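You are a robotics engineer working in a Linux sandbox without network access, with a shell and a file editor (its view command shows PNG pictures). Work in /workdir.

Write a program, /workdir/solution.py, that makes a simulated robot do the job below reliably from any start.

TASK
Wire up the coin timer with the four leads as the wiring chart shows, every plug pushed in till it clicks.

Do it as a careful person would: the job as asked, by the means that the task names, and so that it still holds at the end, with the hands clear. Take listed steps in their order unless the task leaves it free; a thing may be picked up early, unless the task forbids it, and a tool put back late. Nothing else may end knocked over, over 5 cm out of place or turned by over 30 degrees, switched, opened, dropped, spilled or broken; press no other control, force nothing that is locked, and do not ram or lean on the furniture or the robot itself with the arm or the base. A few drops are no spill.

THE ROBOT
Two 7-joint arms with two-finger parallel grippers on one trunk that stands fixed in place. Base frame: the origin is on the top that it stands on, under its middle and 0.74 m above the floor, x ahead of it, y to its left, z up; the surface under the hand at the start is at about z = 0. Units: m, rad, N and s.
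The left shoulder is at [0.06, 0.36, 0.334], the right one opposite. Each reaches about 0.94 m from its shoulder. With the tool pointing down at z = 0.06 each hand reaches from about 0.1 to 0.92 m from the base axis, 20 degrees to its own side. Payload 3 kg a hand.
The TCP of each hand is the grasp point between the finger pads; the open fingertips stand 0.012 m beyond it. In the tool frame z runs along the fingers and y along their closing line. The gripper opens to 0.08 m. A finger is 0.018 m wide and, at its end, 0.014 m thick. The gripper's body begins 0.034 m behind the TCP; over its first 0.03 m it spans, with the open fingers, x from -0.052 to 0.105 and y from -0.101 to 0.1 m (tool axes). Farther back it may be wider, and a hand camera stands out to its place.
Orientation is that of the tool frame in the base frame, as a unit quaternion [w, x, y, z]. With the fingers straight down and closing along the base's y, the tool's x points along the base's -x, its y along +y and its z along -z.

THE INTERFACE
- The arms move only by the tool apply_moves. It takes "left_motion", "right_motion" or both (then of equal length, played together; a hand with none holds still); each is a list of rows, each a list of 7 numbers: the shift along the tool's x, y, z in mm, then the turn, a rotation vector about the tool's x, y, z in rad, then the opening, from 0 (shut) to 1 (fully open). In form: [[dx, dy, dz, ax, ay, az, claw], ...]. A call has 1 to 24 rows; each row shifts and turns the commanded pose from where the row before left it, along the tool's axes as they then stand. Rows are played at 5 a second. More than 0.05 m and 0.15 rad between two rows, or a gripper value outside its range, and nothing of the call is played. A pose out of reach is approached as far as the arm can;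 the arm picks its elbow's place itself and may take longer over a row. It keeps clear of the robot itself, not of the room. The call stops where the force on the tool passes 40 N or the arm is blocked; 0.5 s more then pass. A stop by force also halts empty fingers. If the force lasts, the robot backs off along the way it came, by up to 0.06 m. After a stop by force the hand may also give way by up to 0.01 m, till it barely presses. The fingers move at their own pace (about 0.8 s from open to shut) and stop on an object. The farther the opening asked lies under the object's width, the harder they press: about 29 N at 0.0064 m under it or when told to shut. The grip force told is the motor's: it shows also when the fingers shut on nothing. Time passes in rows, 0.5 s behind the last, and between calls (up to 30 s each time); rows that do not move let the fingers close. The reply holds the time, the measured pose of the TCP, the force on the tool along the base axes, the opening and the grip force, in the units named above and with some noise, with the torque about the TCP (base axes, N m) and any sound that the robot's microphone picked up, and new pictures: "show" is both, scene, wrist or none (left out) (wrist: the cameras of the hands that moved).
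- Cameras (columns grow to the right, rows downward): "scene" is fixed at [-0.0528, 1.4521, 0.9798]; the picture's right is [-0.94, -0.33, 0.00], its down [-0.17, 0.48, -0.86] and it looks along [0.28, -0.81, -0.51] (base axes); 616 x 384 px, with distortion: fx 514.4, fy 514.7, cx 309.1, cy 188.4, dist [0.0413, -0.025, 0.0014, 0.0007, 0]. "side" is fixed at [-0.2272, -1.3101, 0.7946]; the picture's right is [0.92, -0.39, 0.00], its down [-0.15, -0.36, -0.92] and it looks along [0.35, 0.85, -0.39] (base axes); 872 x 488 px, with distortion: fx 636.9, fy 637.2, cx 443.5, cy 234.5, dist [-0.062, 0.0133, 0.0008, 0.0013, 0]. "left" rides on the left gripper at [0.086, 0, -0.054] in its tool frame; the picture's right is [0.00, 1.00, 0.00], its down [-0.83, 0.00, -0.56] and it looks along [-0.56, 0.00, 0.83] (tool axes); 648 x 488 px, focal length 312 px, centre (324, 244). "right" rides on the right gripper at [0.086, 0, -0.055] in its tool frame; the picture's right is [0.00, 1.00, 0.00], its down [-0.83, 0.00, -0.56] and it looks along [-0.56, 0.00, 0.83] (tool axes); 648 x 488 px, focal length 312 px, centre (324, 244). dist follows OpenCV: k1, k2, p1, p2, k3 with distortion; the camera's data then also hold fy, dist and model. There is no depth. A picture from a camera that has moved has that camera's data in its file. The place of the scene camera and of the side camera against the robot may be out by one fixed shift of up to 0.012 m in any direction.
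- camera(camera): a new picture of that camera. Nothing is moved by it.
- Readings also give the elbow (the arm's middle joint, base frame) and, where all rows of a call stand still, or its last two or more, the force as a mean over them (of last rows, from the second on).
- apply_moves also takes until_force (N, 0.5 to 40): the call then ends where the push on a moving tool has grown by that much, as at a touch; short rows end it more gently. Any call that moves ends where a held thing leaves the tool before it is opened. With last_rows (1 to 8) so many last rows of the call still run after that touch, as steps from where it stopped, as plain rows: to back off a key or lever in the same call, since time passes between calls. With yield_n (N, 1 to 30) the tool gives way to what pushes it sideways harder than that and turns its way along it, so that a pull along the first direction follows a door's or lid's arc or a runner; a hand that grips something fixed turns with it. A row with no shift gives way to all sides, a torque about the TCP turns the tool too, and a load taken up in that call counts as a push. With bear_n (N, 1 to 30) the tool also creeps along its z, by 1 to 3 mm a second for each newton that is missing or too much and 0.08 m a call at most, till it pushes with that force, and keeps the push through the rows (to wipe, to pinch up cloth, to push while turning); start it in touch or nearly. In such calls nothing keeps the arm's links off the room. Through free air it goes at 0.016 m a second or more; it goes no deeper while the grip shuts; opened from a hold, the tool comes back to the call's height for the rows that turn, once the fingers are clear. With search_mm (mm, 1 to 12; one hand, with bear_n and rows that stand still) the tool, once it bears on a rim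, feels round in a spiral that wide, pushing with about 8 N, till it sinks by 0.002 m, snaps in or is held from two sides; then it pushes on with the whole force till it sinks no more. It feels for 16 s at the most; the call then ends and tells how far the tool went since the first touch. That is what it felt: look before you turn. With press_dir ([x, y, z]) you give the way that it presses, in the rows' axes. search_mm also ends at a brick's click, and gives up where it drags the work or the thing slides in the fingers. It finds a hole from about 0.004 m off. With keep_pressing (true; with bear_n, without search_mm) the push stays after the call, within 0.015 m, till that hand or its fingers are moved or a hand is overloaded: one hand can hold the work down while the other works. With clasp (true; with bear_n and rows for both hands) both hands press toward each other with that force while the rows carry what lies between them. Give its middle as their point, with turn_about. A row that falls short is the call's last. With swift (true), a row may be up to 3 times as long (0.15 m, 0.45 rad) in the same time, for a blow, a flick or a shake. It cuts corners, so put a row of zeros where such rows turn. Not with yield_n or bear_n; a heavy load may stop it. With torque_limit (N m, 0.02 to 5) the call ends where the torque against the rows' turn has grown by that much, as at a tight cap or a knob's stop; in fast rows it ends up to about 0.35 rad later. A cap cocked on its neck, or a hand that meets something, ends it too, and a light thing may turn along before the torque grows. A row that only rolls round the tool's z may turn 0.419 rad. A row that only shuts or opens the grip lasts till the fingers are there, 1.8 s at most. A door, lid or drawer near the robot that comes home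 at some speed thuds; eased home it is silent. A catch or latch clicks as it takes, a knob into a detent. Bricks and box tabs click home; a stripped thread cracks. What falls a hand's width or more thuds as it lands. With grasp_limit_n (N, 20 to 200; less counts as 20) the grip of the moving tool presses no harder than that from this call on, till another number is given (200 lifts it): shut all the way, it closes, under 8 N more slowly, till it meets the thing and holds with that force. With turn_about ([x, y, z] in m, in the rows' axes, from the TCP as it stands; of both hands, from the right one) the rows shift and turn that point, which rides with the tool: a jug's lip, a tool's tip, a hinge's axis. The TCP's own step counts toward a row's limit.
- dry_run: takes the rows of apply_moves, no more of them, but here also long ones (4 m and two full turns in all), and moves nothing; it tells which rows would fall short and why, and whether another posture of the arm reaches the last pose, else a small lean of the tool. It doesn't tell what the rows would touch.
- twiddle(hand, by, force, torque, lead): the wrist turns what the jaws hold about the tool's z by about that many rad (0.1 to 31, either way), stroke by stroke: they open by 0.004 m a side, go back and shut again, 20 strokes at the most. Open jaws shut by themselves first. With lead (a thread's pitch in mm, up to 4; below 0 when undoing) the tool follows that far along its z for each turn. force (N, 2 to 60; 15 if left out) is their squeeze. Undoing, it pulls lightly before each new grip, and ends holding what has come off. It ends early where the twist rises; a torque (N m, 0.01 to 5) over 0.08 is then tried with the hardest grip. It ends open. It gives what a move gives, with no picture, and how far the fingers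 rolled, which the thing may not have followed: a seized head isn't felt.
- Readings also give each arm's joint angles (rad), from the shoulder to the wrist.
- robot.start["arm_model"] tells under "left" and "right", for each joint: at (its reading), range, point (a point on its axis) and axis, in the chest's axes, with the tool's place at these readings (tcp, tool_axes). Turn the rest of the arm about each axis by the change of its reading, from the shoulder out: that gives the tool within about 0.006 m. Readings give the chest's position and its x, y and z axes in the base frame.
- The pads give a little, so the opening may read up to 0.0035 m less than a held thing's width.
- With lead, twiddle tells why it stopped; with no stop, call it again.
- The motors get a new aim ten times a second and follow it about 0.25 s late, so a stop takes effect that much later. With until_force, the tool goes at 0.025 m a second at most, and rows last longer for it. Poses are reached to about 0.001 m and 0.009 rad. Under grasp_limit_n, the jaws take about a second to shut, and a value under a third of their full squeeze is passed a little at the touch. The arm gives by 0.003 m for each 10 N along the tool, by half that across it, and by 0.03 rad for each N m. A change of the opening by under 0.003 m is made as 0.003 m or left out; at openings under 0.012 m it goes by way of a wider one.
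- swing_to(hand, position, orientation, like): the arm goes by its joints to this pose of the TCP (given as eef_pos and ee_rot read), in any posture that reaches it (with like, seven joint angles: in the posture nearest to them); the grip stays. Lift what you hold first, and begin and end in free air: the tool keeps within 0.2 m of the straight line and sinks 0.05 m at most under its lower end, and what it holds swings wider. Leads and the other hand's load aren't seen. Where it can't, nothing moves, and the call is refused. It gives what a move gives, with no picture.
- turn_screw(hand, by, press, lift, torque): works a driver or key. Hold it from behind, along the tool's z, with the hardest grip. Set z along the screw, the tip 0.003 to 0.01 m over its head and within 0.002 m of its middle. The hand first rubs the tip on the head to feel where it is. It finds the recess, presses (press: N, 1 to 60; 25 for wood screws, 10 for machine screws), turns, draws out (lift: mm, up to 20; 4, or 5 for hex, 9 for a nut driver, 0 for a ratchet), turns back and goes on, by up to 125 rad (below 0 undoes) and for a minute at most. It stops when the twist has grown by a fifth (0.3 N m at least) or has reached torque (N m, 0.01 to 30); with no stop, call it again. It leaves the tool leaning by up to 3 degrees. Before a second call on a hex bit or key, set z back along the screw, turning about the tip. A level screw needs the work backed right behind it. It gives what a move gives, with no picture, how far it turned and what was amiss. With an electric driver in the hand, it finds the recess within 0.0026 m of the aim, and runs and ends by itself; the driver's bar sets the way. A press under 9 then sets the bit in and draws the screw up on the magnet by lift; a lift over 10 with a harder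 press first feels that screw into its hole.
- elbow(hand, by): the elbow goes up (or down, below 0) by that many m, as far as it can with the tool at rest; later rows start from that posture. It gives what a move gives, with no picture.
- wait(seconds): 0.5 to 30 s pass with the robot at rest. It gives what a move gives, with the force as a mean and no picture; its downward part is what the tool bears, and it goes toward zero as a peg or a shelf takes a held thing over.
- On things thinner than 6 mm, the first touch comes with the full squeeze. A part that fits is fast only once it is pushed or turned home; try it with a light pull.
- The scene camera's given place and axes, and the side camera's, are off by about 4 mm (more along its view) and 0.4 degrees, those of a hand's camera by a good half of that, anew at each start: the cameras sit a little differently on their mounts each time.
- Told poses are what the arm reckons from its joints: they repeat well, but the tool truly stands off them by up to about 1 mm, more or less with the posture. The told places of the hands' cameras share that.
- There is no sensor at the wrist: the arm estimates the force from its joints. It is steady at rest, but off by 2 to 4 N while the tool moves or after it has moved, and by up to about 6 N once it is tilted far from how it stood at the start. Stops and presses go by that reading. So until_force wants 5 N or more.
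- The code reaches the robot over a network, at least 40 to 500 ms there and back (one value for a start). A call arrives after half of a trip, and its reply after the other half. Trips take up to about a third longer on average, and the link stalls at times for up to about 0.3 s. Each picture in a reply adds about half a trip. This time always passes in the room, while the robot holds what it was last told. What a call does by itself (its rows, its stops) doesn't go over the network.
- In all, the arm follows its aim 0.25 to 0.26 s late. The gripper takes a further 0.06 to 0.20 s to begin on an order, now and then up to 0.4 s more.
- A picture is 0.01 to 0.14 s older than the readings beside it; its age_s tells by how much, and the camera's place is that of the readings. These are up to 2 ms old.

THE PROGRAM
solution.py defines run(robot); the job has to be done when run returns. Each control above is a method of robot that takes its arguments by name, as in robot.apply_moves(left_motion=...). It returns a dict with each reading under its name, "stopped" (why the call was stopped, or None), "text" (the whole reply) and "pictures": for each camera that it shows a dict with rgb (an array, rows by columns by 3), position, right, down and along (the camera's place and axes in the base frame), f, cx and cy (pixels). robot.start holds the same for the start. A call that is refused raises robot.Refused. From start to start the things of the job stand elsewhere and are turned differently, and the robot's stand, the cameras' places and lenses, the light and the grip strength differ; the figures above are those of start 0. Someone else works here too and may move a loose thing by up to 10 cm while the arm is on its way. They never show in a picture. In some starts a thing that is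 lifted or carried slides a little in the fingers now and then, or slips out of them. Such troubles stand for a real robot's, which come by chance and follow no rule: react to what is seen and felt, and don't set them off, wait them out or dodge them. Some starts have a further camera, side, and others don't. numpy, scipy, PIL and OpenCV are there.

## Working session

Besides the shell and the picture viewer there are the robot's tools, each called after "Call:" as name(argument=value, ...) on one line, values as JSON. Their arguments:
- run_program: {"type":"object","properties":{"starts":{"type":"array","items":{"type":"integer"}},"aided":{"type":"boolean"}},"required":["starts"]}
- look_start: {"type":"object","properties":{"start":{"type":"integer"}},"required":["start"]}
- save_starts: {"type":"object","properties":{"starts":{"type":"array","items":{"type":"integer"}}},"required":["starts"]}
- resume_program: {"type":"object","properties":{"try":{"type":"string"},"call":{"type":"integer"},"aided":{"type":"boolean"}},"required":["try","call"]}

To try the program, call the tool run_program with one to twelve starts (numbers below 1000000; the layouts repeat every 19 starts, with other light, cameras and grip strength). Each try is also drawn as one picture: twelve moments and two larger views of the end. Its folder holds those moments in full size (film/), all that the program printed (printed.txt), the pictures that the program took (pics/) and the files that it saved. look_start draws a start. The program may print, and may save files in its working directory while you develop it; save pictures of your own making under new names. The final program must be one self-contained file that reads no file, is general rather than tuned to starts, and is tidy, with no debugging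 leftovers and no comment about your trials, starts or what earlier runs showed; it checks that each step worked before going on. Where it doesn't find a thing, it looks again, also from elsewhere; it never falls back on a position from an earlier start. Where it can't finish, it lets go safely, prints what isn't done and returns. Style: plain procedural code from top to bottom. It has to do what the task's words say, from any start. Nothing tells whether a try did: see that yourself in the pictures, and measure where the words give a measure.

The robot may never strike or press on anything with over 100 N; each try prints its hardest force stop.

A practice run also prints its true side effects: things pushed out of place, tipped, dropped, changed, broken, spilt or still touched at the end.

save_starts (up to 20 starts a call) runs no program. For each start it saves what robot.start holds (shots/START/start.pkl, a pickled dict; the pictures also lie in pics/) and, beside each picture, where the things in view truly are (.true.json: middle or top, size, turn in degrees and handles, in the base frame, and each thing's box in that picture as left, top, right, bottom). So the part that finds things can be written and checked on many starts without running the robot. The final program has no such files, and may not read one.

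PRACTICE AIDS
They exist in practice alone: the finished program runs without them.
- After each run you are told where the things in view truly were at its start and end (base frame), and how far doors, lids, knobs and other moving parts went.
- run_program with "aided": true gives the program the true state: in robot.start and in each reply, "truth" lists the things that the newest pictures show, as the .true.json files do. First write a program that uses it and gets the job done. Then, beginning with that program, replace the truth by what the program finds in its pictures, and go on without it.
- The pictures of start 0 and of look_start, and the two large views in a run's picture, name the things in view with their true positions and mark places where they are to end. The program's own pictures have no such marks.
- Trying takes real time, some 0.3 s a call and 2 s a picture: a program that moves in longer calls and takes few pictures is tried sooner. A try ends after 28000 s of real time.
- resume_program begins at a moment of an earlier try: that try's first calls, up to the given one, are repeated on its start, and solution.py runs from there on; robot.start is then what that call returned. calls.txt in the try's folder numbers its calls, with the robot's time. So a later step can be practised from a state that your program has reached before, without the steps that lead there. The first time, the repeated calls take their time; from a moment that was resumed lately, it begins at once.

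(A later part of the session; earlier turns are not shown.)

```bash
cd /workdir; sed -n 420,941p dev/main.py
```

```text
    return place + np.array([0, across - 16, up - 16]) * .00025, quality


def plug_outline(camera, plug):
    """A plug's body and the start of its cable, as two convex outlines in the picture."""
    body = grid(*np.outer(BODY / 2 - .0004, [-1, 1])).reshape(-1, 3)
    ring = np.array([[0, 1, 0], [0, 0, 1], [0, -1, 0], [0, 0, -1]])
    tail = np.r_[ring * .004 - X * .014, ring * .0022 - X * .032]
    axes = turned(*plug[3:])
    return [cv2.convexHull((project(camera, plug[:3] + part @ axes.T) * 16).astype(np.int32)) for part in (body, tail)]


def plug_cover(camera, plug, image):
    """The image's sum within a plug's outline, and the outline's area."""
    parts = plug_outline(camera, plug)
    corners = np.concatenate(parts)[:, 0] // 16
    low = np.clip(corners.min(0) - 2, 0, np.array(image.shape[::-1]) - 1)
    patch = image[low[1]:max(corners[:, 1].max() + 3, low[1] + 1), low[0]:max(corners[:, 0].max() + 3, low[0] + 1)]
    inside = np.zeros(patch.shape, np.uint8)
    for part in parts:
        cv2.fillConvexPoly(inside, (part - low * 16).astype(np.int32), 255, cv2.LINE_AA, 4)
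    return float((patch * inside).sum()) / 255, cv2.contourArea(parts[0]) / 256 * 1.25


def evidence(camera, colour):
    """1 where a pixel has the lead's colour, 0 where another lead may hide it, else -1."""
    masks = camera['masks']
    return cv2.GaussianBlur(2 * masks[colour] - 1 + sum(masks[other] for other in masks if other != colour), (0, 0), .8)


def fit_plug(cameras, colour, plug, free=(0, 1, 3)):
    """Shifts and turns a plug till its outline fits the pictures best; gives it, and how well it fits."""
    views = [(camera, evidence(camera, colour)) for camera in cameras]
    areas = [plug_cover(camera, plug, image)[1] for camera, image in views]

    def fit(guess):
        return np.mean([plug_cover(camera, guess, image)[0] / area for (camera, image), area in zip(views, areas)])

    best = fit(plug)
    for size in (1, .5, .25, .12):
        changes = np.diag([.002, .002, .002, 8, 4])[list(free), :len(plug)] * size
        for _ in range(12):
            score, guess = max(((fit(plug + change), plug + change) for change in np.r_[changes, -changes]), key=lambda pair: pair[0])
            if score <= best:
                break
            best, plug = score, guess
    return plug, best


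def find_plugs(s, camera, colour, seated=()):
    """The plugs of a lead that lie on the bench in this picture, the clearest first."""
    image = evidence(camera, colour)
    mask = camera['masks'][colour].copy()
    for plug in seated:
        cv2.fillConvexPoly(mask, plug_outline(camera, plug)[0], 0, cv2.LINE_8, 4)
    bench = bench_points(s)
    top = sample(camera, mask, bench, cv2.BORDER_REPLICATE)
    blobs = cv2.GaussianBlur(top, (0, 0), 2.5) - 1.5 * cv2.blur(top, (31, 31))
    found = []
    for _ in range(4):
        at = np.unravel_index(blobs.argmax(), blobs.shape)
        if blobs[at] < .2:
            break
        blobs[norm(bench - bench[at], axis=2) < .02] = 0
        guesses = [np.append(bench[at], heading) for heading in range(-180, 180, 15)]
        guess = max(guesses, key=lambda plug: np.divide(*plug_cover(camera, plug, image)))
        plug, quality = max((fit_plug([camera], colour, guess + [0, 0, 0, flip]) for flip in (0, 180)), key=lambda pair: pair[1])
        if quality > .4 and all(norm(plug[:2] - other[:2]) > .013 for _, other in found):
            found.append((quality, np.append(plug[:3], wrap(plug[3]))))
    return [plug for _, plug in sorted(found, key=lambda pair: -pair[0])]


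def follow_cable(camera, colour, plug):
    """Places and headings along the cable behind a plug, as far as it is clearly seen."""
    place, heading = plug[:3] * [1, 1, 0] + turned(plug[3]) @ [-.024, 0, .003], plug[3]
    trail = []
    for _ in range(16):
        headings = heading + np.arange(-24, 25, 3)
        backward = -np.array([turned(guess) @ X for guess in headings])
        ahead = place + backward[:, None] * np.linspace(.004, .022, 10)[:, None]
        seen = sample(camera, camera['masks'][colour], ahead).mean(1)
        best = (seen - .002 * np.abs(headings - heading)).argmax()
        if seen[best] < .15:
            break
        place, heading = place + backward[best] * .01, headings[best]
        trail.append(np.append(place, heading))
    return trail


def clutter(camera, colours, spot, length, breadth):
    """The share of a patch of the bench round a spot that these leads cover."""
    patch = grid(np.arange(-length, length, .001), np.arange(-breadth, breadth, .001), [0])[:, :, 0]
    points = spot[:3] + patch @ turned(spot[3]).T
    return sum(float((sample(camera, camera['masks'][colour], points) > .4).mean()) for colour in colours)


def crossings(s, camera):
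    """The pairs of leads (upper, lower) where the one is seen to interrupt the other."""
    bench = grid(np.arange(.08, s.face - .02, .0015), s.middle + np.arange(-.36, .34, .0015), [.003])[:, :, 0]
    tops = {colour: sample(camera, mask, bench) for colour, mask in camera['masks'].items()}
    lines = [np.outer([-11, -8, -5, 5, 8, 11], turned(heading)[:2, 0]).round().astype(int) for heading in range(0, 180, 8)]
    gaps = {colour: np.max([np.min([np.roll(top, shift, (0, 1)) for shift in line], 0) for line in lines], 0) - top
            for colour, top in tops.items()}
    over = {(upper, lower): (tops[upper] * gaps[lower].clip(0)).sum() for upper, lower in permutations(WIRING, 2)}
    return {pair for pair in over if over[pair] > 1.5 + over[pair[::-1]]}


# ---------------------------------------------------------------- looking the bench over

def go_to(s, pose):
    """Takes whichever hand suits to a pose in free air."""
    rise(s)
    return begin(s, [pose], [s.hand]) or begin(s, [pose])


def get_ready(s):
    """Lifts both hands, checks their cameras and parks them."""
    for s.hand in HANDS:
        place, axes = tool_pose(s)
        move(s, [(np.append(place[:2], max(place[2], .44)), axes)], OPEN)
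    for s.hand in HANDS:
        checked = check_camera(s)
        if not any(swing(s, PARKED) for _ in range(3)):
            raise Stuck('an arm cannot be moved aside')
        if not checked:
            check_camera(s)


def find_rig(s):
    """Finds the timer from high up, then measures it from nearer by."""
    for x, y in ((.28, .1), (.28, -.1), (.28, .3), (.2, .1), (.36, 0), (.36, .2)):
        if not go_to(s, (np.array([x, y, .38]), tool(0, 0))):
            continue
        quality, face, middle = find_timer(picture(s), np.arange(.28, .7, .004), np.arange(-.3, .5, .002))
        if quality < .4:
            continue
        unknown, s.face, s.middle = (s.face, s.middle), face, middle
        if go_to(s, (np.array([face - .11, middle, .21]), tool(0, 12))):
            around = np.arange(-.02, .02, .0005)
            quality, s.face, s.middle = find_timer(picture(s), face + around, middle + around)
            if quality > .55:
                return
        s.face, s.middle = unknown
    raise Stuck('the timer was not found')


def survey(s, offset):
    """Looks down on the bench: which ports hold their plug, and where the plug for each other port lies."""
    if not go_to(s, (np.array([s.face - .09, s.middle + .03, .36]) + offset, tool(0, -34))):
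        raise Stuck('no arm reaches over the bench')
    s.view = picture(s)
    s.filled, s.loose = set(), {}
    for colour, ports in WIRING.items():
        for port in ports:
            share = np.divide(*plug_cover(s.view, seated_plug(s, port), s.view['masks'][colour]))
            if share > (.25 if port in s.home else .55):
                s.filled.add(port)
        seated = [seated_plug(s, port) for port in ports if port in s.filled]
        plugs = sorted(find_plugs(s, s.view, colour, seated)[:2 - len(seated)], key=lambda plug: -plug[1])
        empty = [port for port in ports if port not in s.filled]
        if len(plugs) < len(empty):
            empty.sort(key=lambda port: -sum(abs(port_place(s, port)[1] - plug[1]) for plug in plugs))
        s.loose.update(zip(empty, plugs))
    s.home &= s.filled
    s.crossed = crossings(s, s.view)


# ---------------------------------------------------------------- choosing the next step

def plugs_besides(s, plug):
    """Every plug on the bench or in a port but this one."""
    plugs = list(s.loose.values()) + [seated_plug(s, port) for port in s.filled]
    return [other for other in plugs if norm(other[:3] - plug[:3]) > .01]


def foreseen(s, port, made):
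    """Where the plug for a port will be once some more connections are made; None if it is not seen."""
    if port in made | s.filled:
        return seated_plug(s, port)
    plug, y = s.loose.get(port), port_place(s, MATE[port])[1]
    if plug is not None and MATE[port] in made and abs(plug[1] - y) > SPAN:
        side = np.sign(plug[1] - y)
        return np.array([s.face - .1, y + side * .25, plug[2], side * 50])
    return plug


def cable_near(s, plug, ends):
    """How close (0 to 1) the bow of cable between two other plugs comes to a plug."""
    first, last = (end[:2] for end in ends)
    part = np.linspace(0, 1, 30)[:, None]
    bow = first + (last - first) * part ** 2 * (3 - 2 * part) - [.68, 0] * part * (1 - part)
    return ramp(norm(bow - plug[:2] + (turned(plug[3]) @ X)[:2] * .01, axis=1).min(), .042, .02)


def crowding(s, colour, plug, made, seen):
    """How much (0 to 1) other leads will hinder the fingers at a plug. Those left alone are judged as seen."""
    hindrance = []
    for other, ports in WIRING.items():
        ends = [foreseen(s, port, made) for port in ports]
        if other != colour and seen and made.isdisjoint(ports):
            hindrance.append(ramp(clutter(s.view, [other], plug, .022, .026), .005, .06))
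        if other != colour and all(end is not None for end in ends):
            hindrance += [cable_near(s, plug, ends)] * (not (made | s.filled).isdisjoint(ports))
            hindrance += [ramp(norm(end[:2] - plug[:2]), .04, .025) for end in ends]
    return max(hindrance, default=0)


def trouble(s, port, made):
    """The trouble to be expected from one more connection."""
    colour, plug, mate = LEAD[port], foreseen(s, port, made), foreseen(s, MATE[port], made)
    y, done = port_place(s, port)[1], made | s.filled
    cost = 3 * crowding(s, colour, plug, made, plug is s.loose[port])
    if mate is None:
        cost += 2
    elif MATE[port] not in done:
        # A plug that is carried past the other one twists the lead.
        cost += 6 * ramp(np.sign(PORTS[port] - PORTS[MATE[port]]) * (mate[1] - y), -.07, -.02)
        cost += .4 * (abs(mate[1] - y) > SPAN)
    for other, ports in WIRING.items():
        left, right = (port_place(s, end)[1] for end in ports)
        # A plug that is lifted out of a closed bow, or from under another lead, hooks the two leads together.
        if other != colour and done.issuperset(ports) and right < plug[1] < left and not right < y < left:
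            cost += 1 if MATE[port] not in done else .3
        if (other, colour) in s.crossed and done.isdisjoint(ports):
            cost += 1.2
        cost += .05 * (other != colour and len(done.intersection(ports)) == 1)
    return cost


def open_steps(s):
    """The ports whose plugs lie on the bench, the one first after which the rest goes most easily."""
    @lru_cache(None)
    def total(port, made):
        return trouble(s, port, made) + min((total(after, made | {port}) for after in s.loose.keys() - made - {port}), default=0)

    return sorted(s.loose, key=lambda port: total(port, frozenset()) + 1.5 * s.setbacks[port])


def free_spots(s, port):
    """Places in front of the rig where the plug for a port can be laid down facing it, the best first."""
    colour, plug, mate = LEAD[port], s.loose[port], foreseen(s, MATE[port], frozenset())
    others = [other for other in WIRING if other != colour]
    costs = []
    for back, left in grid([.05, .07, .09, .11, .13, .15], np.arange(-.3, .35, .0125)).reshape(-1, 2):
        spot = np.array([s.face - back, s.middle + left, BODY[2] / 2, 0])
        cost = 4 * crowding(s, colour, spot, frozenset(), True) + 20 * clutter(s.view, others, spot, .035, .035)
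        cost += 2 * abs(left - PORTS[port]) + 2 * abs(back - .09)
        cost += sum(ramp(norm(spot[:2] - other[:2]), .065, .035) for other in plugs_besides(s, plug))
        if mate is not None:
            cost += ramp(norm(spot[:2] - mate[:2]), .24, .32) * (10 if MATE[port] in s.filled else 1)
            cost += 3 * ramp(np.sign(PORTS[port] - PORTS[MATE[port]]) * (spot[1] - mate[1]), .08, .02)
        costs.append((cost, spot))
    spots = []
    for _, spot in sorted(costs, key=lambda pair: pair[0]):
        if all(norm(spot - other) > .028 for other in spots):
            spots.append(spot)
    return spots[:16]


# ---------------------------------------------------------------- handling a plug

def holding(plug, offset=(0, 0, 0)):
    """The tool's pose that holds a plug for plugging in, shifted in the plug's axes."""
    return plug[:3] + turned(plug[3]) @ (HOLD + offset), tool(plug[3], LEAN)


def skewed(plug, skew):
    """A plug as it lies once the closing fingers have turned it by an angle."""
    return plug + np.append((turned(plug[3] + skew) - turned(plug[3])) @ X * .008, skew)


def opening_for(skew):
    return AJAR + .0003 * abs(skew)


def way_down(plug):
    """From a look at a plug from above, by way of a close look, to the grip on it."""
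    top = holding(plug, (-.02, 0, .144))[0], tool(plug[3], 20)
    return [top, holding(plug, (-.022, 0, .05)), holding(plug, (-.008, 0, .02)), holding(plug)]


def way_up(plug):
    return [holding(plug, (-.006, 0, .02)), holding(plug, (-.008, 0, CARRY_Z - .016))]


def way_in(goal):
    """To just before a port and a little under it, where the port shows above the held plug."""
    return [holding(goal, (-.04, 0, CARRY_Z - .05)), holding(goal, (-.035, 0, 0)), holding(goal, (-.028, 0, -.014))]


def detours(s, port):
    """Ways to take on the way to a port. A high one draws a distant other plug out from under the rest."""
    mate, y = s.loose.get(MATE[port]), port_place(s, port)[1]
    if mate is None or abs(mate[1] - y) < SPAN:
        return [[]]
    heading = -40 * np.sign(mate[1] - y)
    return [[(np.array([s.face - .06, y, height]), tool(heading, lean))] for height, lean in ((.25, 20), (.17, 30))] + [[]]


def pick_up(s, port, skew):
    """From above a plug, measures it twice and grips it; gives how it then lies, or None."""
    colour, plug, opening = LEAD[port], s.loose[port], opening_for(skew)
    others = plugs_besides(s, plug)
    above = picture(s)
    seen = [other for other in find_plugs(s, above, colour) if norm(other[:2] - plug[:2]) < .015]
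    if not seen or abs(wrap(seen[0][3] - plug[3])) > 20:
        return None
    if not move(s, way_down(skewed(seen[0], skew))[1:2], opening, .03, until_force=12):
        return None
    close = picture(s)
    plug, _ = fit_plug([above, close], colour, seen[0], free=(0, 1, 2, 3))
    if np.divide(*plug_cover(close, plug, evidence(close, colour))) < .5:
        return None
    if clutter(above, WIRING.keys() - {colour}, plug, .02, .014) > .02:
        return None
    plug[2] = max(BODY[2] / 2, plug[2] - .001)
    plug = skewed(plug, skew)
    if not hand_fits(s, way_down(plug)[1:], opening - .003, others, 0):
        return None
    move(s, way_down(plug)[2:], opening, .008, until_force=8)
    if norm(tool_pose(s)[0] - holding(plug)[0]) > .004:
        return None
    grip(s, SHUT)
    if width(s) < .011 or width(s) > .0172:
        grip(s, opening)
        return None
    return plug


def in_hand(s, camera, colour):
    """How far the held plug's tip stands above its proper place; None if the plug is not held well."""
    place, axes = tool_pose(s)
    heading = heading_of(axes)
    proper = np.append(place - turned(heading) @ HOLD, [heading, 0])
    plug, quality = fit_plug([camera], colour, proper, free=(2, 4))
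    raised = plug[2] - proper[2] + .02 * np.radians(plug[4])
    return raised if quality > .3 and width(s) > .011 and abs(raised) < .005 else None


def lay_down(s, port):
    """Lays the held plug on a free spot of the bench, and lets go."""
    others = plugs_besides(s, s.loose[port])
    tries = 0
    for spot in free_spots(s, port):
        place, axes = tool_pose(s)
        clear = np.array([min(place[0], s.face - .07), place[1], place[2]])
        path = [(clear, axes), (np.append(clear[:2], CARRY_Z), axes), holding(spot, (0, 0, CARRY_Z - .016)), holding(spot)]
        if width(s) < .003 or tries > 2:
            break
        if hand_fits(s, path, AJAR, others) and can_follow(s, path):
            move(s, path[:1], SHUT, .01)
            move(s, path[1:3], SHUT, .02, until_force=12)
            move(s, path[3:], SHUT, .008, until_force=7)
            if norm(tool_pose(s)[0] - path[3][0]) < .0025:
                break
            tries += 1
    grip(s, AJAR)


def push(s, goal):
    """Pushes the held plug from just before its port toward the tool's pose at home, till it clicks."""
    place, axes = goal
    press = dict(bear_n=27, press_dir=(axes.T @ X).tolist())
    s.clicked = False
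    if move(s, [(place - X * .005, axes)], SHUT, .002, until_force=8):
        play(s, [[0] * 7] * 8, **press)
    else:
        play(s, [[0] * 7] * 5, search_mm=4, **press)
    if not s.clicked and width(s) > .011 and tool_pose(s)[0][0] > place[0] - .007:
        wiggle = np.array([Y, -Y, -Y, Y, Z, -Z, -Z, Z]) @ axes * 1.2
        play(s, np.c_[np.repeat(wiggle, 2, 0) / 2, np.zeros((16, 4))].tolist(), **press)
    return s.clicked


def plug_in(s, port):
    """Aims the held plug at its port by sight and pushes it in, twice if need be."""
    colour, goal = LEAD[port], seated_plug(s, port)
    for _ in range(2):
        if not move(s, way_in(goal)[1:], SHUT, .008, until_force=14):
            return False
        camera = picture(s, 4)
        raised = in_hand(s, camera, colour)
        if raised is None:
            return False
        middle, quality = find_port(camera, port_place(s, port), colour in FLAT)
        if quality > .35:
            goal[1:3] = middle[1:]
        tip = .012 if colour in FLAT else .009
        move(s, [holding(goal, (-tip - gap, 0, -raised)) for gap in (.008, .004)], SHUT, .008)
        if push(s, holding(goal, (0, 0, -raised))):
            return True
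        place, axes = tool_pose(s)
        move(s, [(place - X * .018, axes)], SHUT, .006)
    return False


def begin_with_plug(s, port, onward):
    """Brings a hand above a plug so that it can grip it and go one of some ways on; gives the skew and that way."""
    plug = s.loose[port]
    others = plugs_besides(s, plug)
    inward = -1 if plug[3] > 0 else 1
    for skew in np.array([0, 12, -12, 24, -24]) * inward:
        held = skewed(plug, skew)
        if hand_fits(s, way_down(held), opening_for(skew) - .003, others):
            for way in onward:
                if hand_fits(s, way_up(held) + way[:-1], BODY[1], others) and begin(s, way_down(held) + way_up(held) + way):
                    return skew, way
    return None, None


def connect(s, port):
    """Takes a plug from the bench to its port. Gives None if no hand can do that from where it lies."""
    goal = seated_plug(s, port)
    skew, way = begin_with_plug(s, port, [detour + way_in(goal) + [holding(goal)] for detour in detours(s, port)])
    if way is None:
        return None
    plug = pick_up(s, port, skew)
    if plug is None:
        return False
    if move(s, way_up(plug) + way[:-3], SHUT, .02, until_force=14) and plug_in(s, port):
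        s.home.add(port)
        grip(s, AJAR)
        return True
    lay_down(s, port)
    return False


def handy_spots(s, port):
    """Free spots, each with a heading, from where an arm can take a plug on to its port."""
    goal, spots = seated_plug(s, port), []
    for spot in free_spots(s, port):
        for plug in spot + np.outer([0, 25, -25], [0, 0, 0, 1]):
            path = way_down(plug) + way_up(plug) + way_in(goal) + [holding(goal)]
            if hand_fits(s, path[:-2], AJAR, plugs_besides(s, s.loose[port])) and postures(s, path, HANDS):
                spots.append(plug)
                break
    return spots


def shift_aside(s, port):
    """Moves a plug that cannot be taken as it lies to a free spot, by its body or by its cable."""
    colour, plug = LEAD[port], s.loose[port]
    others = plugs_besides(s, plug)
    holds = [(plug, 0.)] + [(place, .034 + .01 * count) for count, place in enumerate(follow_cable(s.view, colour, plug))][1:]
    spots = handy_spots(s, port)
    for (place, behind), lean, skew in product(holds, (0, 15), (0, 25, -25, 180)):
        if clutter(s.view, WIRING.keys() - {colour}, place, .016, .026) > .01 or (skew == 180 and abs(wrap(place[3])) < 70):
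            continue
        height = .0125 + lean * .00012
        grab = (np.append(place[:2], height), tool(place[3] + skew, lean))
        down = [(grab[0] + Z * .15, grab[1]), (grab[0] + Z * .05, grab[1]), grab]
        if not (hand_fits(s, down, AJAR + .006, others + [plug] * (behind > 0)) and postures(s, down, HANDS)):
            continue
        for spot in spots:
            end = (spot[:3] + turned(spot[3]) @ [-min(behind, .08), 0, height - .006], tool(spot[3] + 180 * (skew == 180), lean))
            drawn = grab[0] + turned(place[3]) @ [-.03 * (behind > 0), 0, .008]
            over = [grab, (drawn, grab[1]), (drawn + Z * .06, grab[1]), (end[0] + Z * .068, end[1]), end]
            if hand_fits(s, over, BODY[1], others) and begin(s, down + over[1:]):
                return carry_aside(s, colour, down, over)
    return None


def carry_aside(s, colour, down, over):
    """Grips a lead at the end of one way, if it still lies there, and lets it go at the end of another."""
    move(s, down[1:2], AJAR + .006, .03, until_force=12)
    camera = picture(s)
    under = down[-1][0] * [1, 1, 0] + grid(*[np.arange(-.006, .0061, .001)] * 2, [.004])[:, :, 0]
    if sample(camera, camera['masks'][colour], under).mean() < .1:
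        return False
    move(s, down[2:], AJAR + .006, .008, until_force=7)
    grip(s, SHUT)
    held = width(s) > .001
    if held and move(s, over[1:-1], SHUT, .02, until_force=12):
        move(s, over[-1:], SHUT, .008, until_force=7)
    elif held:
        place, axes = tool_pose(s)
        move(s, [(np.append(place[:2], over[-1][0][2]), axes)], SHUT, .008, until_force=7)
    grip(s, AJAR)
    return held


def next_step(s):
    """Makes one connection, or else prepares one. Tells whether anything could be tried."""
    for port in open_steps(s):
        done = None
        if s.setbacks[port] % 3 != 2 and crowding(s, LEAD[port], s.loose[port], frozenset(), True) < .9:
            done = connect(s, port)
        if done is None and shift_aside(s, port) is None:
            continue
        s.setbacks[port] += not done
        return True
    return False


def wire_up(s):
    views = [(0, 0, 0), (-.02, .14, -.06), (-.02, -.14, -.06), (-.06, 0, .03)]
    idle = 0
    for _ in range(MOST_STEPS):
        survey(s, np.array(views[idle % len(views)]))
        if len(s.home) == len(PORTS):
            return
        idle = 0 if next_step(s) else idle + 1
        if idle > 2 * len(views):
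            raise Stuck('no plug is found that a hand can take')
    raise Stuck('too many setbacks')


def run(robot):
    # Till the rig is found, it is taken to stand close by, so that the hands keep high.
    s = SimpleNamespace(robot=robot, now=robot.start, hand='left', face=.3, middle=.1, home=set(), clicked=False,
                        camera_shift={'left': np.zeros(3), 'right': np.zeros(3)},
                        grey={'left': np.ones(3), 'right': np.ones(3)},
                        setbacks=dict.fromkeys(PORTS, 0), dice=np.random.default_rng(0))
    try:
        get_ready(s)
        find_rig(s)
        wire_up(s)
        print('All four leads are plugged in.')
    except (Stuck, robot.Refused) as reason:
        grip(s, AJAR)
        rise(s)
        print(f'Stopped: {reason}. Not plugged in: {", ".join(sorted(set(PORTS) - s.home))}.')
```

```bash
cd /workdir; cat dev/hook.py; cat dev/lg.py; cat dev/sv.py; cat dev/rs.py; cat dev/mk.sh; nproc; free -g; ls runs
```

```text
# ======== development logging
import time as _t, pickle as _pk
MOST_STEPS=16
_LOG=open('log.txt','w');_G=globals();_S=[None];_T=[None];_N=[0];_RES=None
_SH={'POWER SUPPLY':'rL','timer POWER':'rR','COIN ACCEPTOR':'yL','timer COIN':'yR','timer LOCK':'gL','LID LOCK':'gR','timer VALVE':'bL','WATER VALVE':'bR'}
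def _f(v):
    if isinstance(v,np.ndarray):
        if v.shape==(4,): return '[%.0f %.0f %.0f]'%((_S[0].face-v[0])*1000,(v[1]-_S[0].middle)*1000,v[3])
        if v.shape==(3,): return '[%.1f %.1f %.1f]'%tuple(v*1000)
        return str(np.round(v,1).tolist()).replace(' ','')
    if isinstance(v,(float,np.floating)): return '%.3g'%v
    if isinstance(v,(list,tuple)): return '('+' '.join(_f(x) for x in v)+')'
    if isinstance(v,(dict,SimpleNamespace)): return ''
    return _SH.get(str(v),str(v))
def log(*a): print('%4.0f #%d'%(_S[0].now['time'] if _S[0] else 0,_N[0]),*[_f(x) for x in a],file=_LOG,flush=True)
def _truth(col=None):
    T=_T[0]
    if not T: return []
    T=T['things'] if isinstance(T,dict) else T;o=[]
    for t in T:
        if 'plug' in t['name'] and (col is None or col in t['name']):
            c=t['name'].split()[0];h=t['yaw']+90;g=np.append(np.array(t['centre'])+turned(h)@X*(-.003 if c in FLAT else -.0014),wrap(h))
            o.append((c[0],g,'z%.0f'%(g[2]*1000),t['tilt'],round((t['foot_top_z'][1]-t['foot_top_z'][0])*1000)))
    return o
def _wrap(name,pre=None,post=None):
    f=_G[name]
    def g(*a,**k):
        if a and isinstance(a[0],SimpleNamespace): _S[0]=a[0]
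        if pre: pre(*a,**k)
        r=f(*a,**k)
        if post: post(r,*a,**k)
        return r
    _G[name]=g
class _R:
    def __init__(o,r): o.r=r;o.start=r.start;o.Refused=r.Refused
    def __getattr__(o,n):
        def g(**k):
            try: r=getattr(o.r,n)(**k)
            except o.r.Refused as e: log('  !refused',n,str(e)[:100]);raise
            _N[0]+=1
            if n=='camera': _T[0]=r.get('truth');return r
            if n=='dry_run':
                if 'short' in r['text']: log('  !dry',r['text'][25:130].replace('\n',' '))
                return r
            x=' '.join(l for l in r['text'].split('\n') if not l.startswith(('left_','right_','time','chest','stopped')) and 'joints allow' not in l)
            st=(r.get('stopped') or '').replace('stopped in ','').replace('the force on the tool changed by as much as was asked','FORCE').split('; the commanded')[0].replace('the left tool went since the first touch','').replace('the right tool went since the first touch','')
            x=x.replace('the left tool went since the first touch','').replace('the right tool went since the first touch','')
            if (st or x) and not ('snap' in x and 'bear_n' in k and 'search_mm' not in k): log('  !',n[:5],'srch'*('search_mm' in k),st[:100],x[:120],r.get(_S[0].hand+'_force'))
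            return r
        return g
def _near(col,p):
    T=_truth(col)
    return min(T,key=lambda t:norm(t[1][:3]-p[:3])) if T else None
def _dump(kind,s,cam,**k):
    c={a:b for a,b in cam.items() if a not in('masks','grey','rgb')};c['png']=cv2.imencode('.png',cam['rgb'][...,::-1])[1]
    _pk.dump(dict(cam=c,pose=tool_pose(s),truth=_T[0],face=s.face,middle=s.middle,grey=s.grey[s.hand],width=width(s),**k),open('%s_%03d.pkl'%(kind,_N[0]),'wb'))
def _presurvey(s,o):
    _pk.dump(dict(s={k:v for k,v in vars(s).items() if k not in('robot','view','now')},start={k:v for k,v in s.robot.start.items() if k in('arm_model','chest axes','chest position')}),open('state_%03d.pkl'%_N[0],'wb'));s._at=_N[0]
def _survey(r,s,o):
    log('SURVEY@%d'%s._at,'home',len(s.home),*['open:'+_SH[p] for p in s.filled-s.home],*[_SH[p]+_f(v) for p,v in s.loose.items()],*[a[0]+'>'+b[0] for a,b in s.crossed],*['MISSING:'+_SH[p] for p in PORTS if p not in s.filled and p not in s.loose])
    _dump('survey',s,s.view,loose=s.loose,filled=s.filled,home=s.home)
    bad=[t for t in _truth() if (t[1][2]<.03 or t[1][0]<s.face-.0165) and (abs(t[3]-90)>4 or t[4]>16 or t[1][2]>.009 or min([norm(t[1][:2]-p[:2])+abs(wrap(t[1][3]-p[3]))/3000 for p in s.loose.values()]+[1])>.008)]
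    if bad: log('   odd',*bad)
def _inhand(r,s,cam,col):
    p=tool_pose(s)[0]-HOLD;t=_near(col,p);s._ih=('inhand',r if r is None else r*1000,*(('true',t[1][:3]-p,t[3],round(t[1][3])) if t else ()));_dump('hand',s,cam,colour=col)
    if r is None: log(' ',*s._ih,'w',width(s)*1000)
def _pick(r,s,port,skew):
    t=_near(LEAD[port],s.loose[port])
    log('  pick',port,s.hand[0],'skew%d'%skew,r,'w',width(s)*1000,*(('err',turned(r[3]).T@(skewed(r,-skew)[:3]-t[1][:3]),round(wrap(r[3]-skew-t[1][3]))) if r is not None and t else (t,)))
def _push(r,s,g):
    log('  push',r,tool_pose(s)[0]-g[0],*s._ih,*s._po)
    if not r:
        cam=picture(s,4);_dump('fail',s,cam);p=tool_pose(s)[0]-HOLD;t=_near(None,p)
        if t: log('    after',t[1][:3]-p,t[3],round(t[1][3]))
def _timer(r,*a): log('timer',r[0],r[1]*1000,'%.1f %.1f'%(r[1]*1000,r[2]*1000))
_wrap('survey',pre=_presurvey,post=_survey)
_wrap('check_camera',post=lambda r,s:r or log('camera FAILED',s.hand))
_wrap('find_rig',post=lambda r,s:log('rig %.1f %.1f'%(s.face*1000,s.middle*1000),s.camera_shift['left'],s.camera_shift['right']))
_wrap('find_port',post=lambda r,c,p,f:setattr(_S[0],'_po',('port',r[0]-p,r[1])))
_wrap('in_hand',post=_inhand)
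_wrap('connect',post=lambda r,s,port:r or log('CONNECT',port,r))
_wrap('shift_aside',post=lambda r,s,port:log('SHIFT',port,s.hand[0],r))
_wrap('carry_aside',pre=lambda s,c,d,o:log('  aside',np.append(d[-1][0],heading_of(d[-1][1])),np.append(o[-1][0],heading_of(o[-1][1]))))
_wrap('lay_down',pre=lambda *a:log('  laydown'))
_wrap('swing',post=lambda r,s,g,p=None:r or log('  swing failed',s.hand,np.array(s.now[s.hand+'_joint angles']),g))
_wrap('begin_with_plug',post=lambda r,s,p,o:r[1] and len(o)>1 and log('  via',r[1][0][0]))
_wrap('pick_up',post=_pick)
_wrap('push',post=_push)
_wrap('move',post=lambda r,s,p,*a,**k:r or s.now['stopped'] or log('  move short',tool_pose(s)[0]-p[-1][0],norm(turn_between(tool_pose(s)[1],p[-1][1]))))
_run=run
def run(robot):
    t=_t.time();R=_R(robot)
    if _RES:
        D=_pk.loads(_RES[1]);R.start={**robot.start,**D['start']};_N[0]=_RES[0]
        def back(s): vars(s).update(D['s']);_S[0]=s
        _G['get_ready']=back;_G['find_rig']=lambda s:None
    _run(R);log('END real',_t.time()-t,'cpu',_t.process_time(),open('printed.txt').read() if 0 else '')
import sys,glob
# lg.py start [run]: the newest log of a start
d=sorted(glob.glob('/workdir/runs/%s_start%s'%(sys.argv[2] if len(sys.argv)>2 else '*',sys.argv[1])))[-1];print(d)
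for l in open(d+'/log.txt'):
    if 'it sank and bears again' in l and 'snap' in l: continue
    print(l.rstrip()[:330])
import sys,glob,pickle,cv2,numpy as np
sys.path.insert(0,'/workdir/dev')
from main import *
# sv.py START [RUN] [first] [count]: top views of the surveys
def loadpk(f):
    D=pickle.load(open(f,'rb'));D['cam']['rgb']=cv2.imdecode(D['cam']['png'],1)[...,::-1].copy();return D
if __name__=='__main__':
    d=sorted(glob.glob('/workdir/runs/%s_start%s'%(sys.argv[2] if len(sys.argv)>2 else '*',sys.argv[1])))[-1];ims=[]
    a=int(sys.argv[3]) if len(sys.argv)>3 else 0;n=int(sys.argv[4]) if len(sys.argv)>4 else 15
    for f in sorted(glob.glob(d+'/survey_*.pkl'))[a:a+n]:
        D=loadpk(f);c=D['cam'];k=.0018
        P=grid(np.arange(D['face']+.02,D['face']-.33,-k),D['middle']+np.arange(.4,-.4,-k),[.005])[:,:,0]
        im=sample(c,c['rgb'],P)[...,::-1].copy();cv2.putText(im,f[-7:-4],(3,188),0,.6,(255,255,255),2)
        for p in D['loose'].values():
            q=lambda v:(int((D['middle']+.4-v[1])/k),int((D['face']+.02-v[0])/k));cv2.line(im,q(p),q(p[:3]+turned(p[3])@X*.03),(255,255,255),1)
        ims.append(im)
    while len(ims)%3: ims.append(ims[0]*0)
    cv2.imwrite('/workdir/dev/s.png',np.vstack([np.hstack(ims[r:r+3]) for r in range(0,len(ims),3)]))
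import sys,glob
# rs.py RUN START CALL [steps]: solution.py that goes on from a saved state
d=glob.glob('/workdir/runs/%s_start%s'%(sys.argv[1],sys.argv[2]))[0];n=int(sys.argv[3])
t=open('/workdir/dev/main.py').read()+open('/workdir/dev/hook.py').read()+'\n_RES=(%d,%r)\n'%(n,open(d+'/state_%03d.pkl'%n,'rb').read())
if len(sys.argv)>4: t+='MOST_STEPS=%s\n'%sys.argv[4]
open('/workdir/solution.py','w').write(t)
cd /workdir; cat dev/main.py dev/hook.py > solution.py; python -m py_compile solution.py
2
               total        used        free      shared  buff/cache   available
Mem:               3           0           3           0           0           3
Swap:              0           0           0
002_start0
003_start0
003_start1
003_start10
003_start11
003_start2
003_start3
003_start4
003_start5
003_start6
003_start7
003_start8
003_start9
004_start12
004_start13
004_start14
004_start15
004_start16
004_start17
004_start18
005_start0
006_start0
007_start0
008_start0
009_start0
010_start0
011_start0
012_start0
013_start0
014_start0
014_start1
014_start2
014_start6
015_start0
015_start1
015_start5
015_start8
```

```bash
cd /workdir; sed -i "s/    if 'it sank and bears again' in l and 'snap' in l: continue/    if ('it sank and bears again' in l and 'snap' in l) or 'stops so far' in l: continue/" dev/lg.py; python dev/lg.py 1 | cut -c1-260 | head -120
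```

```text
/workdir/runs/015_start1
  23 #14 rig 440.5 90.0 [0.8 -1.0 0.7] [-4.0 -1.0 4.2]
  27 #16 SURVEY@14 home 0 rL[45 159 -25] rR[98 51 -25] yL[106 -217 -31] yR[166 -322 -34] gL[34 212 -28] gR[92 107 -28] bL[71 -5 0] bR[71 -125 0] g>r
  38 #20   swing failed left [-0.1,-0.1,-1.1,1.9,0.0,1.4,-0.8] [2.2,0.2,-1.2,2.6,-0.4,0.4,1.4]
  59 #30   pick bR l skew0 [72 -125 1] w 15.2 err [0.2 -0.2 0.0] 0
  74 #35   ! apply  row 5 (left hand): FORCE  (0 1.4 3.2)
  79 #36   push True [-1.0 -0.2 2.4] inhand 2.59 true [-1.0 -0.1 1.1] 90 0 port [0.0 2.0 -0.3] 0.49
  87 #41 SURVEY@37 home 1 rL[45 160 -25] rR[99 52 -26] yL[106 -219 -35] yR[168 -320 -32] gL[34 214 -27] gR[93 108 -28] bL[69 -13 44] g>r
 112 #52   via [374.0 -73.0 91.4]
 123 #57   pick gR r skew0 [92 105 -29] w 15.2 err [2.3 0.2 0.0] 0
 143 #62   ! apply  row 6 (right hand): FORCE  (-1.6 1.3 -4.2)
 149 #63   push True [-0.2 -0.4 -1.5] inhand -1.17 true [-0.9 0.2 0.3] 90 0 port [0.0 1.0 0.8] 0.492
 158 #68 SURVEY@64 home 2 rL[55 117 -38] rR[98 50 -24] yL[106 -219 -31] yR[166 -323 -36] gL[1 -180 -3] bL[68 -14 44] g>b g>r
 158 #68    odd (g [67 153 64] z8 84 19)
 164 #71   via [380.5 253.0 250.0]
 175 #76   pick yL r skew0 [107 -220 -30] w 15.2 err [0.6 -0.8 0.0] 0
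 205 #80   inhand None true [-0.6 0.1 -1.8] 89 0 w 15.2
 205 #80   laydown
 221 #84   ! apply  row 10 (right hand): FORCE  (0.7 1.2 0.2)
 227 #85 CONNECT yL False
 233 #89 SURVEY@85 home 2 rL[56 116 -39] rR[98 50 -22] yL[70 -100 -37] yR[138 -109 -28] gL[65 153 65] bL[71 -21 43] g>b g>r y>b
 233 #89    odd (g [67 152 65] z8 83 20) (y [72 -100 -37] z8 85 18)
 242 #92   aside [88 104 37] [104 -62 -0]
 268 #99 SHIFT gL r True
 274 #103 SURVEY@99 home 2 rL[70 83 -55] rR[98 50 -24] yL[136 -107 -32] yR[89 -120 -49] gL[48 -60 -5] bL[73 -11 44] g>b y>b y>g
 274 #103    odd (y [90 -121 -50] z9 81 21)
 291 #111   pick rL r skew12 [70 83 -43] w 15.2 err [2.2 -0.5 0.0] 0
 312 #117   push True [0.1 -0.4 1.9] inhand 2.44 true [-1.3 0.2 -0.4] 91 0 port [0.0 -1.7 0.5] 0.376
 318 #121 SURVEY@118 home 3 rR[97 51 -36] yL[136 -108 -30] yR[88 -121 -49] gL[48 -60 -5] bL[72 -11 44] g>b y>b y>g
 318 #121    odd (y [90 -121 -50] z9 81 21)
 339 #131   pick rR r skew0 [98 50 -37] w 15.2 err [2.1 -0.1 0.0] 0
 355 #137   push True [-1.3 -0.9 2.6] inhand 4.44 true [0.2 0.7 1.3] 93 0 port [0.0 -0.5 0.0] 0.364
 363 #142 SURVEY@138 home 4 yL[136 -108 -30] yR[88 -121 -50] gL[47 -60 -4] bL[72 -11 44] g>b y>b y>g
 363 #142    odd (y [90 -121 -50] z9 81 21)
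 372 #145   aside [207 -64 -36] [170 138 -0]
 400 #152 SHIFT yL r True
 405 #155 SURVEY@152 home 4 yL[69 7 -17] gL[30 -28 -4] bL[1 -291 -2] g>b y>b MISSING:yR
 405 #155    odd (b [138 49 83] z7 90 14) (y [67 5 162] z7 90 14) (y [100 79 138] z7 90 14)
 405 #155 CONNECT bL None
 429 #164   aside [72 -276 -29] [164 -87 -0]
 434 #166 SHIFT bL l False
 440 #170 SURVEY@166 home 4 yL[71 8 -19] gL[31 -28 -4] bL[136 51 82] g>b y>b r>y MISSING:yR
 440 #170    odd (y [67 5 162] z7 90 14) (y [100 79 138] z7 90 14)
 471 #185   pick bL r skew0 [138 49 82] w 15.2 err [0.4 0.1 0.0] -1
 483 #188   inhand None true [-2.6 0.6 0.5] 89 1 w 15.2
 483 #188   laydown
 495 #193 CONNECT bL False
 502 #197 SURVEY@193 home 4 yL[111 67 26] yR[61 -23 32] gL[32 -39 15] bL[89 -81 9] y>b y>g
 502 #197    odd (b [92 -81 9] z8 84 19) (y [58 -18 -146] z8 94 18) (y [108 71 -152] z7 91 15)
 510 #200   aside [151 48 26] [134 163 -0]
 535 #207 SHIFT yL r True
 540 #210 SURVEY@207 home 4 yL[113 152 37] yR[54 -26 13] gL[32 -38 6] bL[1 -291 -2] y>b y>r
 540 #210    odd (b [103 -57 -5] z9 82 20) (y [50 -23 -167] z8 95 19) (y [110 157 -143] z7 90 14)
 540 #210 SHIFT gL r None
 540 #210 SHIFT yR r None
 563 #217   aside [82 -275 -26] [170 -87 -0]
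 569 #219 SHIFT bL l False
 576 #223 SURVEY@219 home 4 yL[113 156 39] yR[54 -26 11] gL[3 -178 0] bL[2 -290 -2] y>r
 576 #223    odd (g [33 -37 8] z7 90 14) (b [103 -57 -5] z9 82 20) (y [50 -23 -167] z8 95 19) (y [110 157 -143] z7 90 14)
 576 #223 CONNECT gL None
 598 #231   aside [47 -178 -0] [134 38 -0]
 604 #233 SHIFT gL r False
 611 #237 SURVEY@233 home 4 yL[113 153 37] yR[54 -26 12] gL[32 -38 6] bL[2 -291 -2] y>r
 611 #237    odd (b [103 -57 -5] z9 82 20) (y [50 -23 -167] z8 95 19) (y [110 157 -143] z7 90 14)
 611 #237 SHIFT gL r None
 611 #237 SHIFT yR r None
 611 #237 CONNECT bL None
 636 #244   aside [83 -274 -26] [170 -87 -0]
 642 #246 SHIFT bL l False
 648 #250 SURVEY@246 home 4 yL[114 156 39] yR[54 -25 11] gL[2 -178 -1] bL[1 -290 -2] y>r
 648 #250    odd (g [33 -37 8] z7 90 14) (b [103 -57 -5] z9 82 20) (y [50 -23 -167] z8 95 19) (y [110 157 -143] z7 90 14)
 659 #254   aside [199 -55 -34] [170 0 -0]
 681 #261 SHIFT yR l True
 686 #264 SURVEY@261 home 4 yL[126 131 27] yR[27 13 16] gL[2 -178 -1] bL[1 -289 0] y>r b>g
 686 #264    odd (g [32 -33 -2] z7 90 14) (b [73 -21 5] z8 86 17) (y [24 14 -162] z10 100 22) (y [122 131 -156] z7 90 14)
 702 #272   pick yR l skew0 [28 13 19] w 15.2 err [-4.3 0.8 -1.0] -179
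 728 #279   push False [-4.6 0.3 4.6] inhand 4.92 true [5.4 0.5 0.9] 100 -179 port [0.0 0.3 -1.0] 0.506
 728 #280     after [4.1 -0.5 -0.9] 95 179
 730 #281   move short [9.5 -0.5 -1.7] 0.0157
 732 #283   inhand None true [5.1 0.2 0.7] 100 -180 w 15.2
 732 #283   laydown
 746 #288 CONNECT yR False
 754 #293 SURVEY@288 home 4 yL[133 133 40] yR[87 -74 -2] gL[31 -33 -1] bL[1 -290 -2] y>r
 754 #293    odd (b [140 -93 -17] z8 84 19) (y [83 -74 179] z8 94 18) (y [128 134 -141] z7 90 14)
 761 #295   aside [75 -32 -1] [134 25 -0]
 783 #302 SHIFT gL l True
 787 #304 END real 1.49e+03 cpu 62
```

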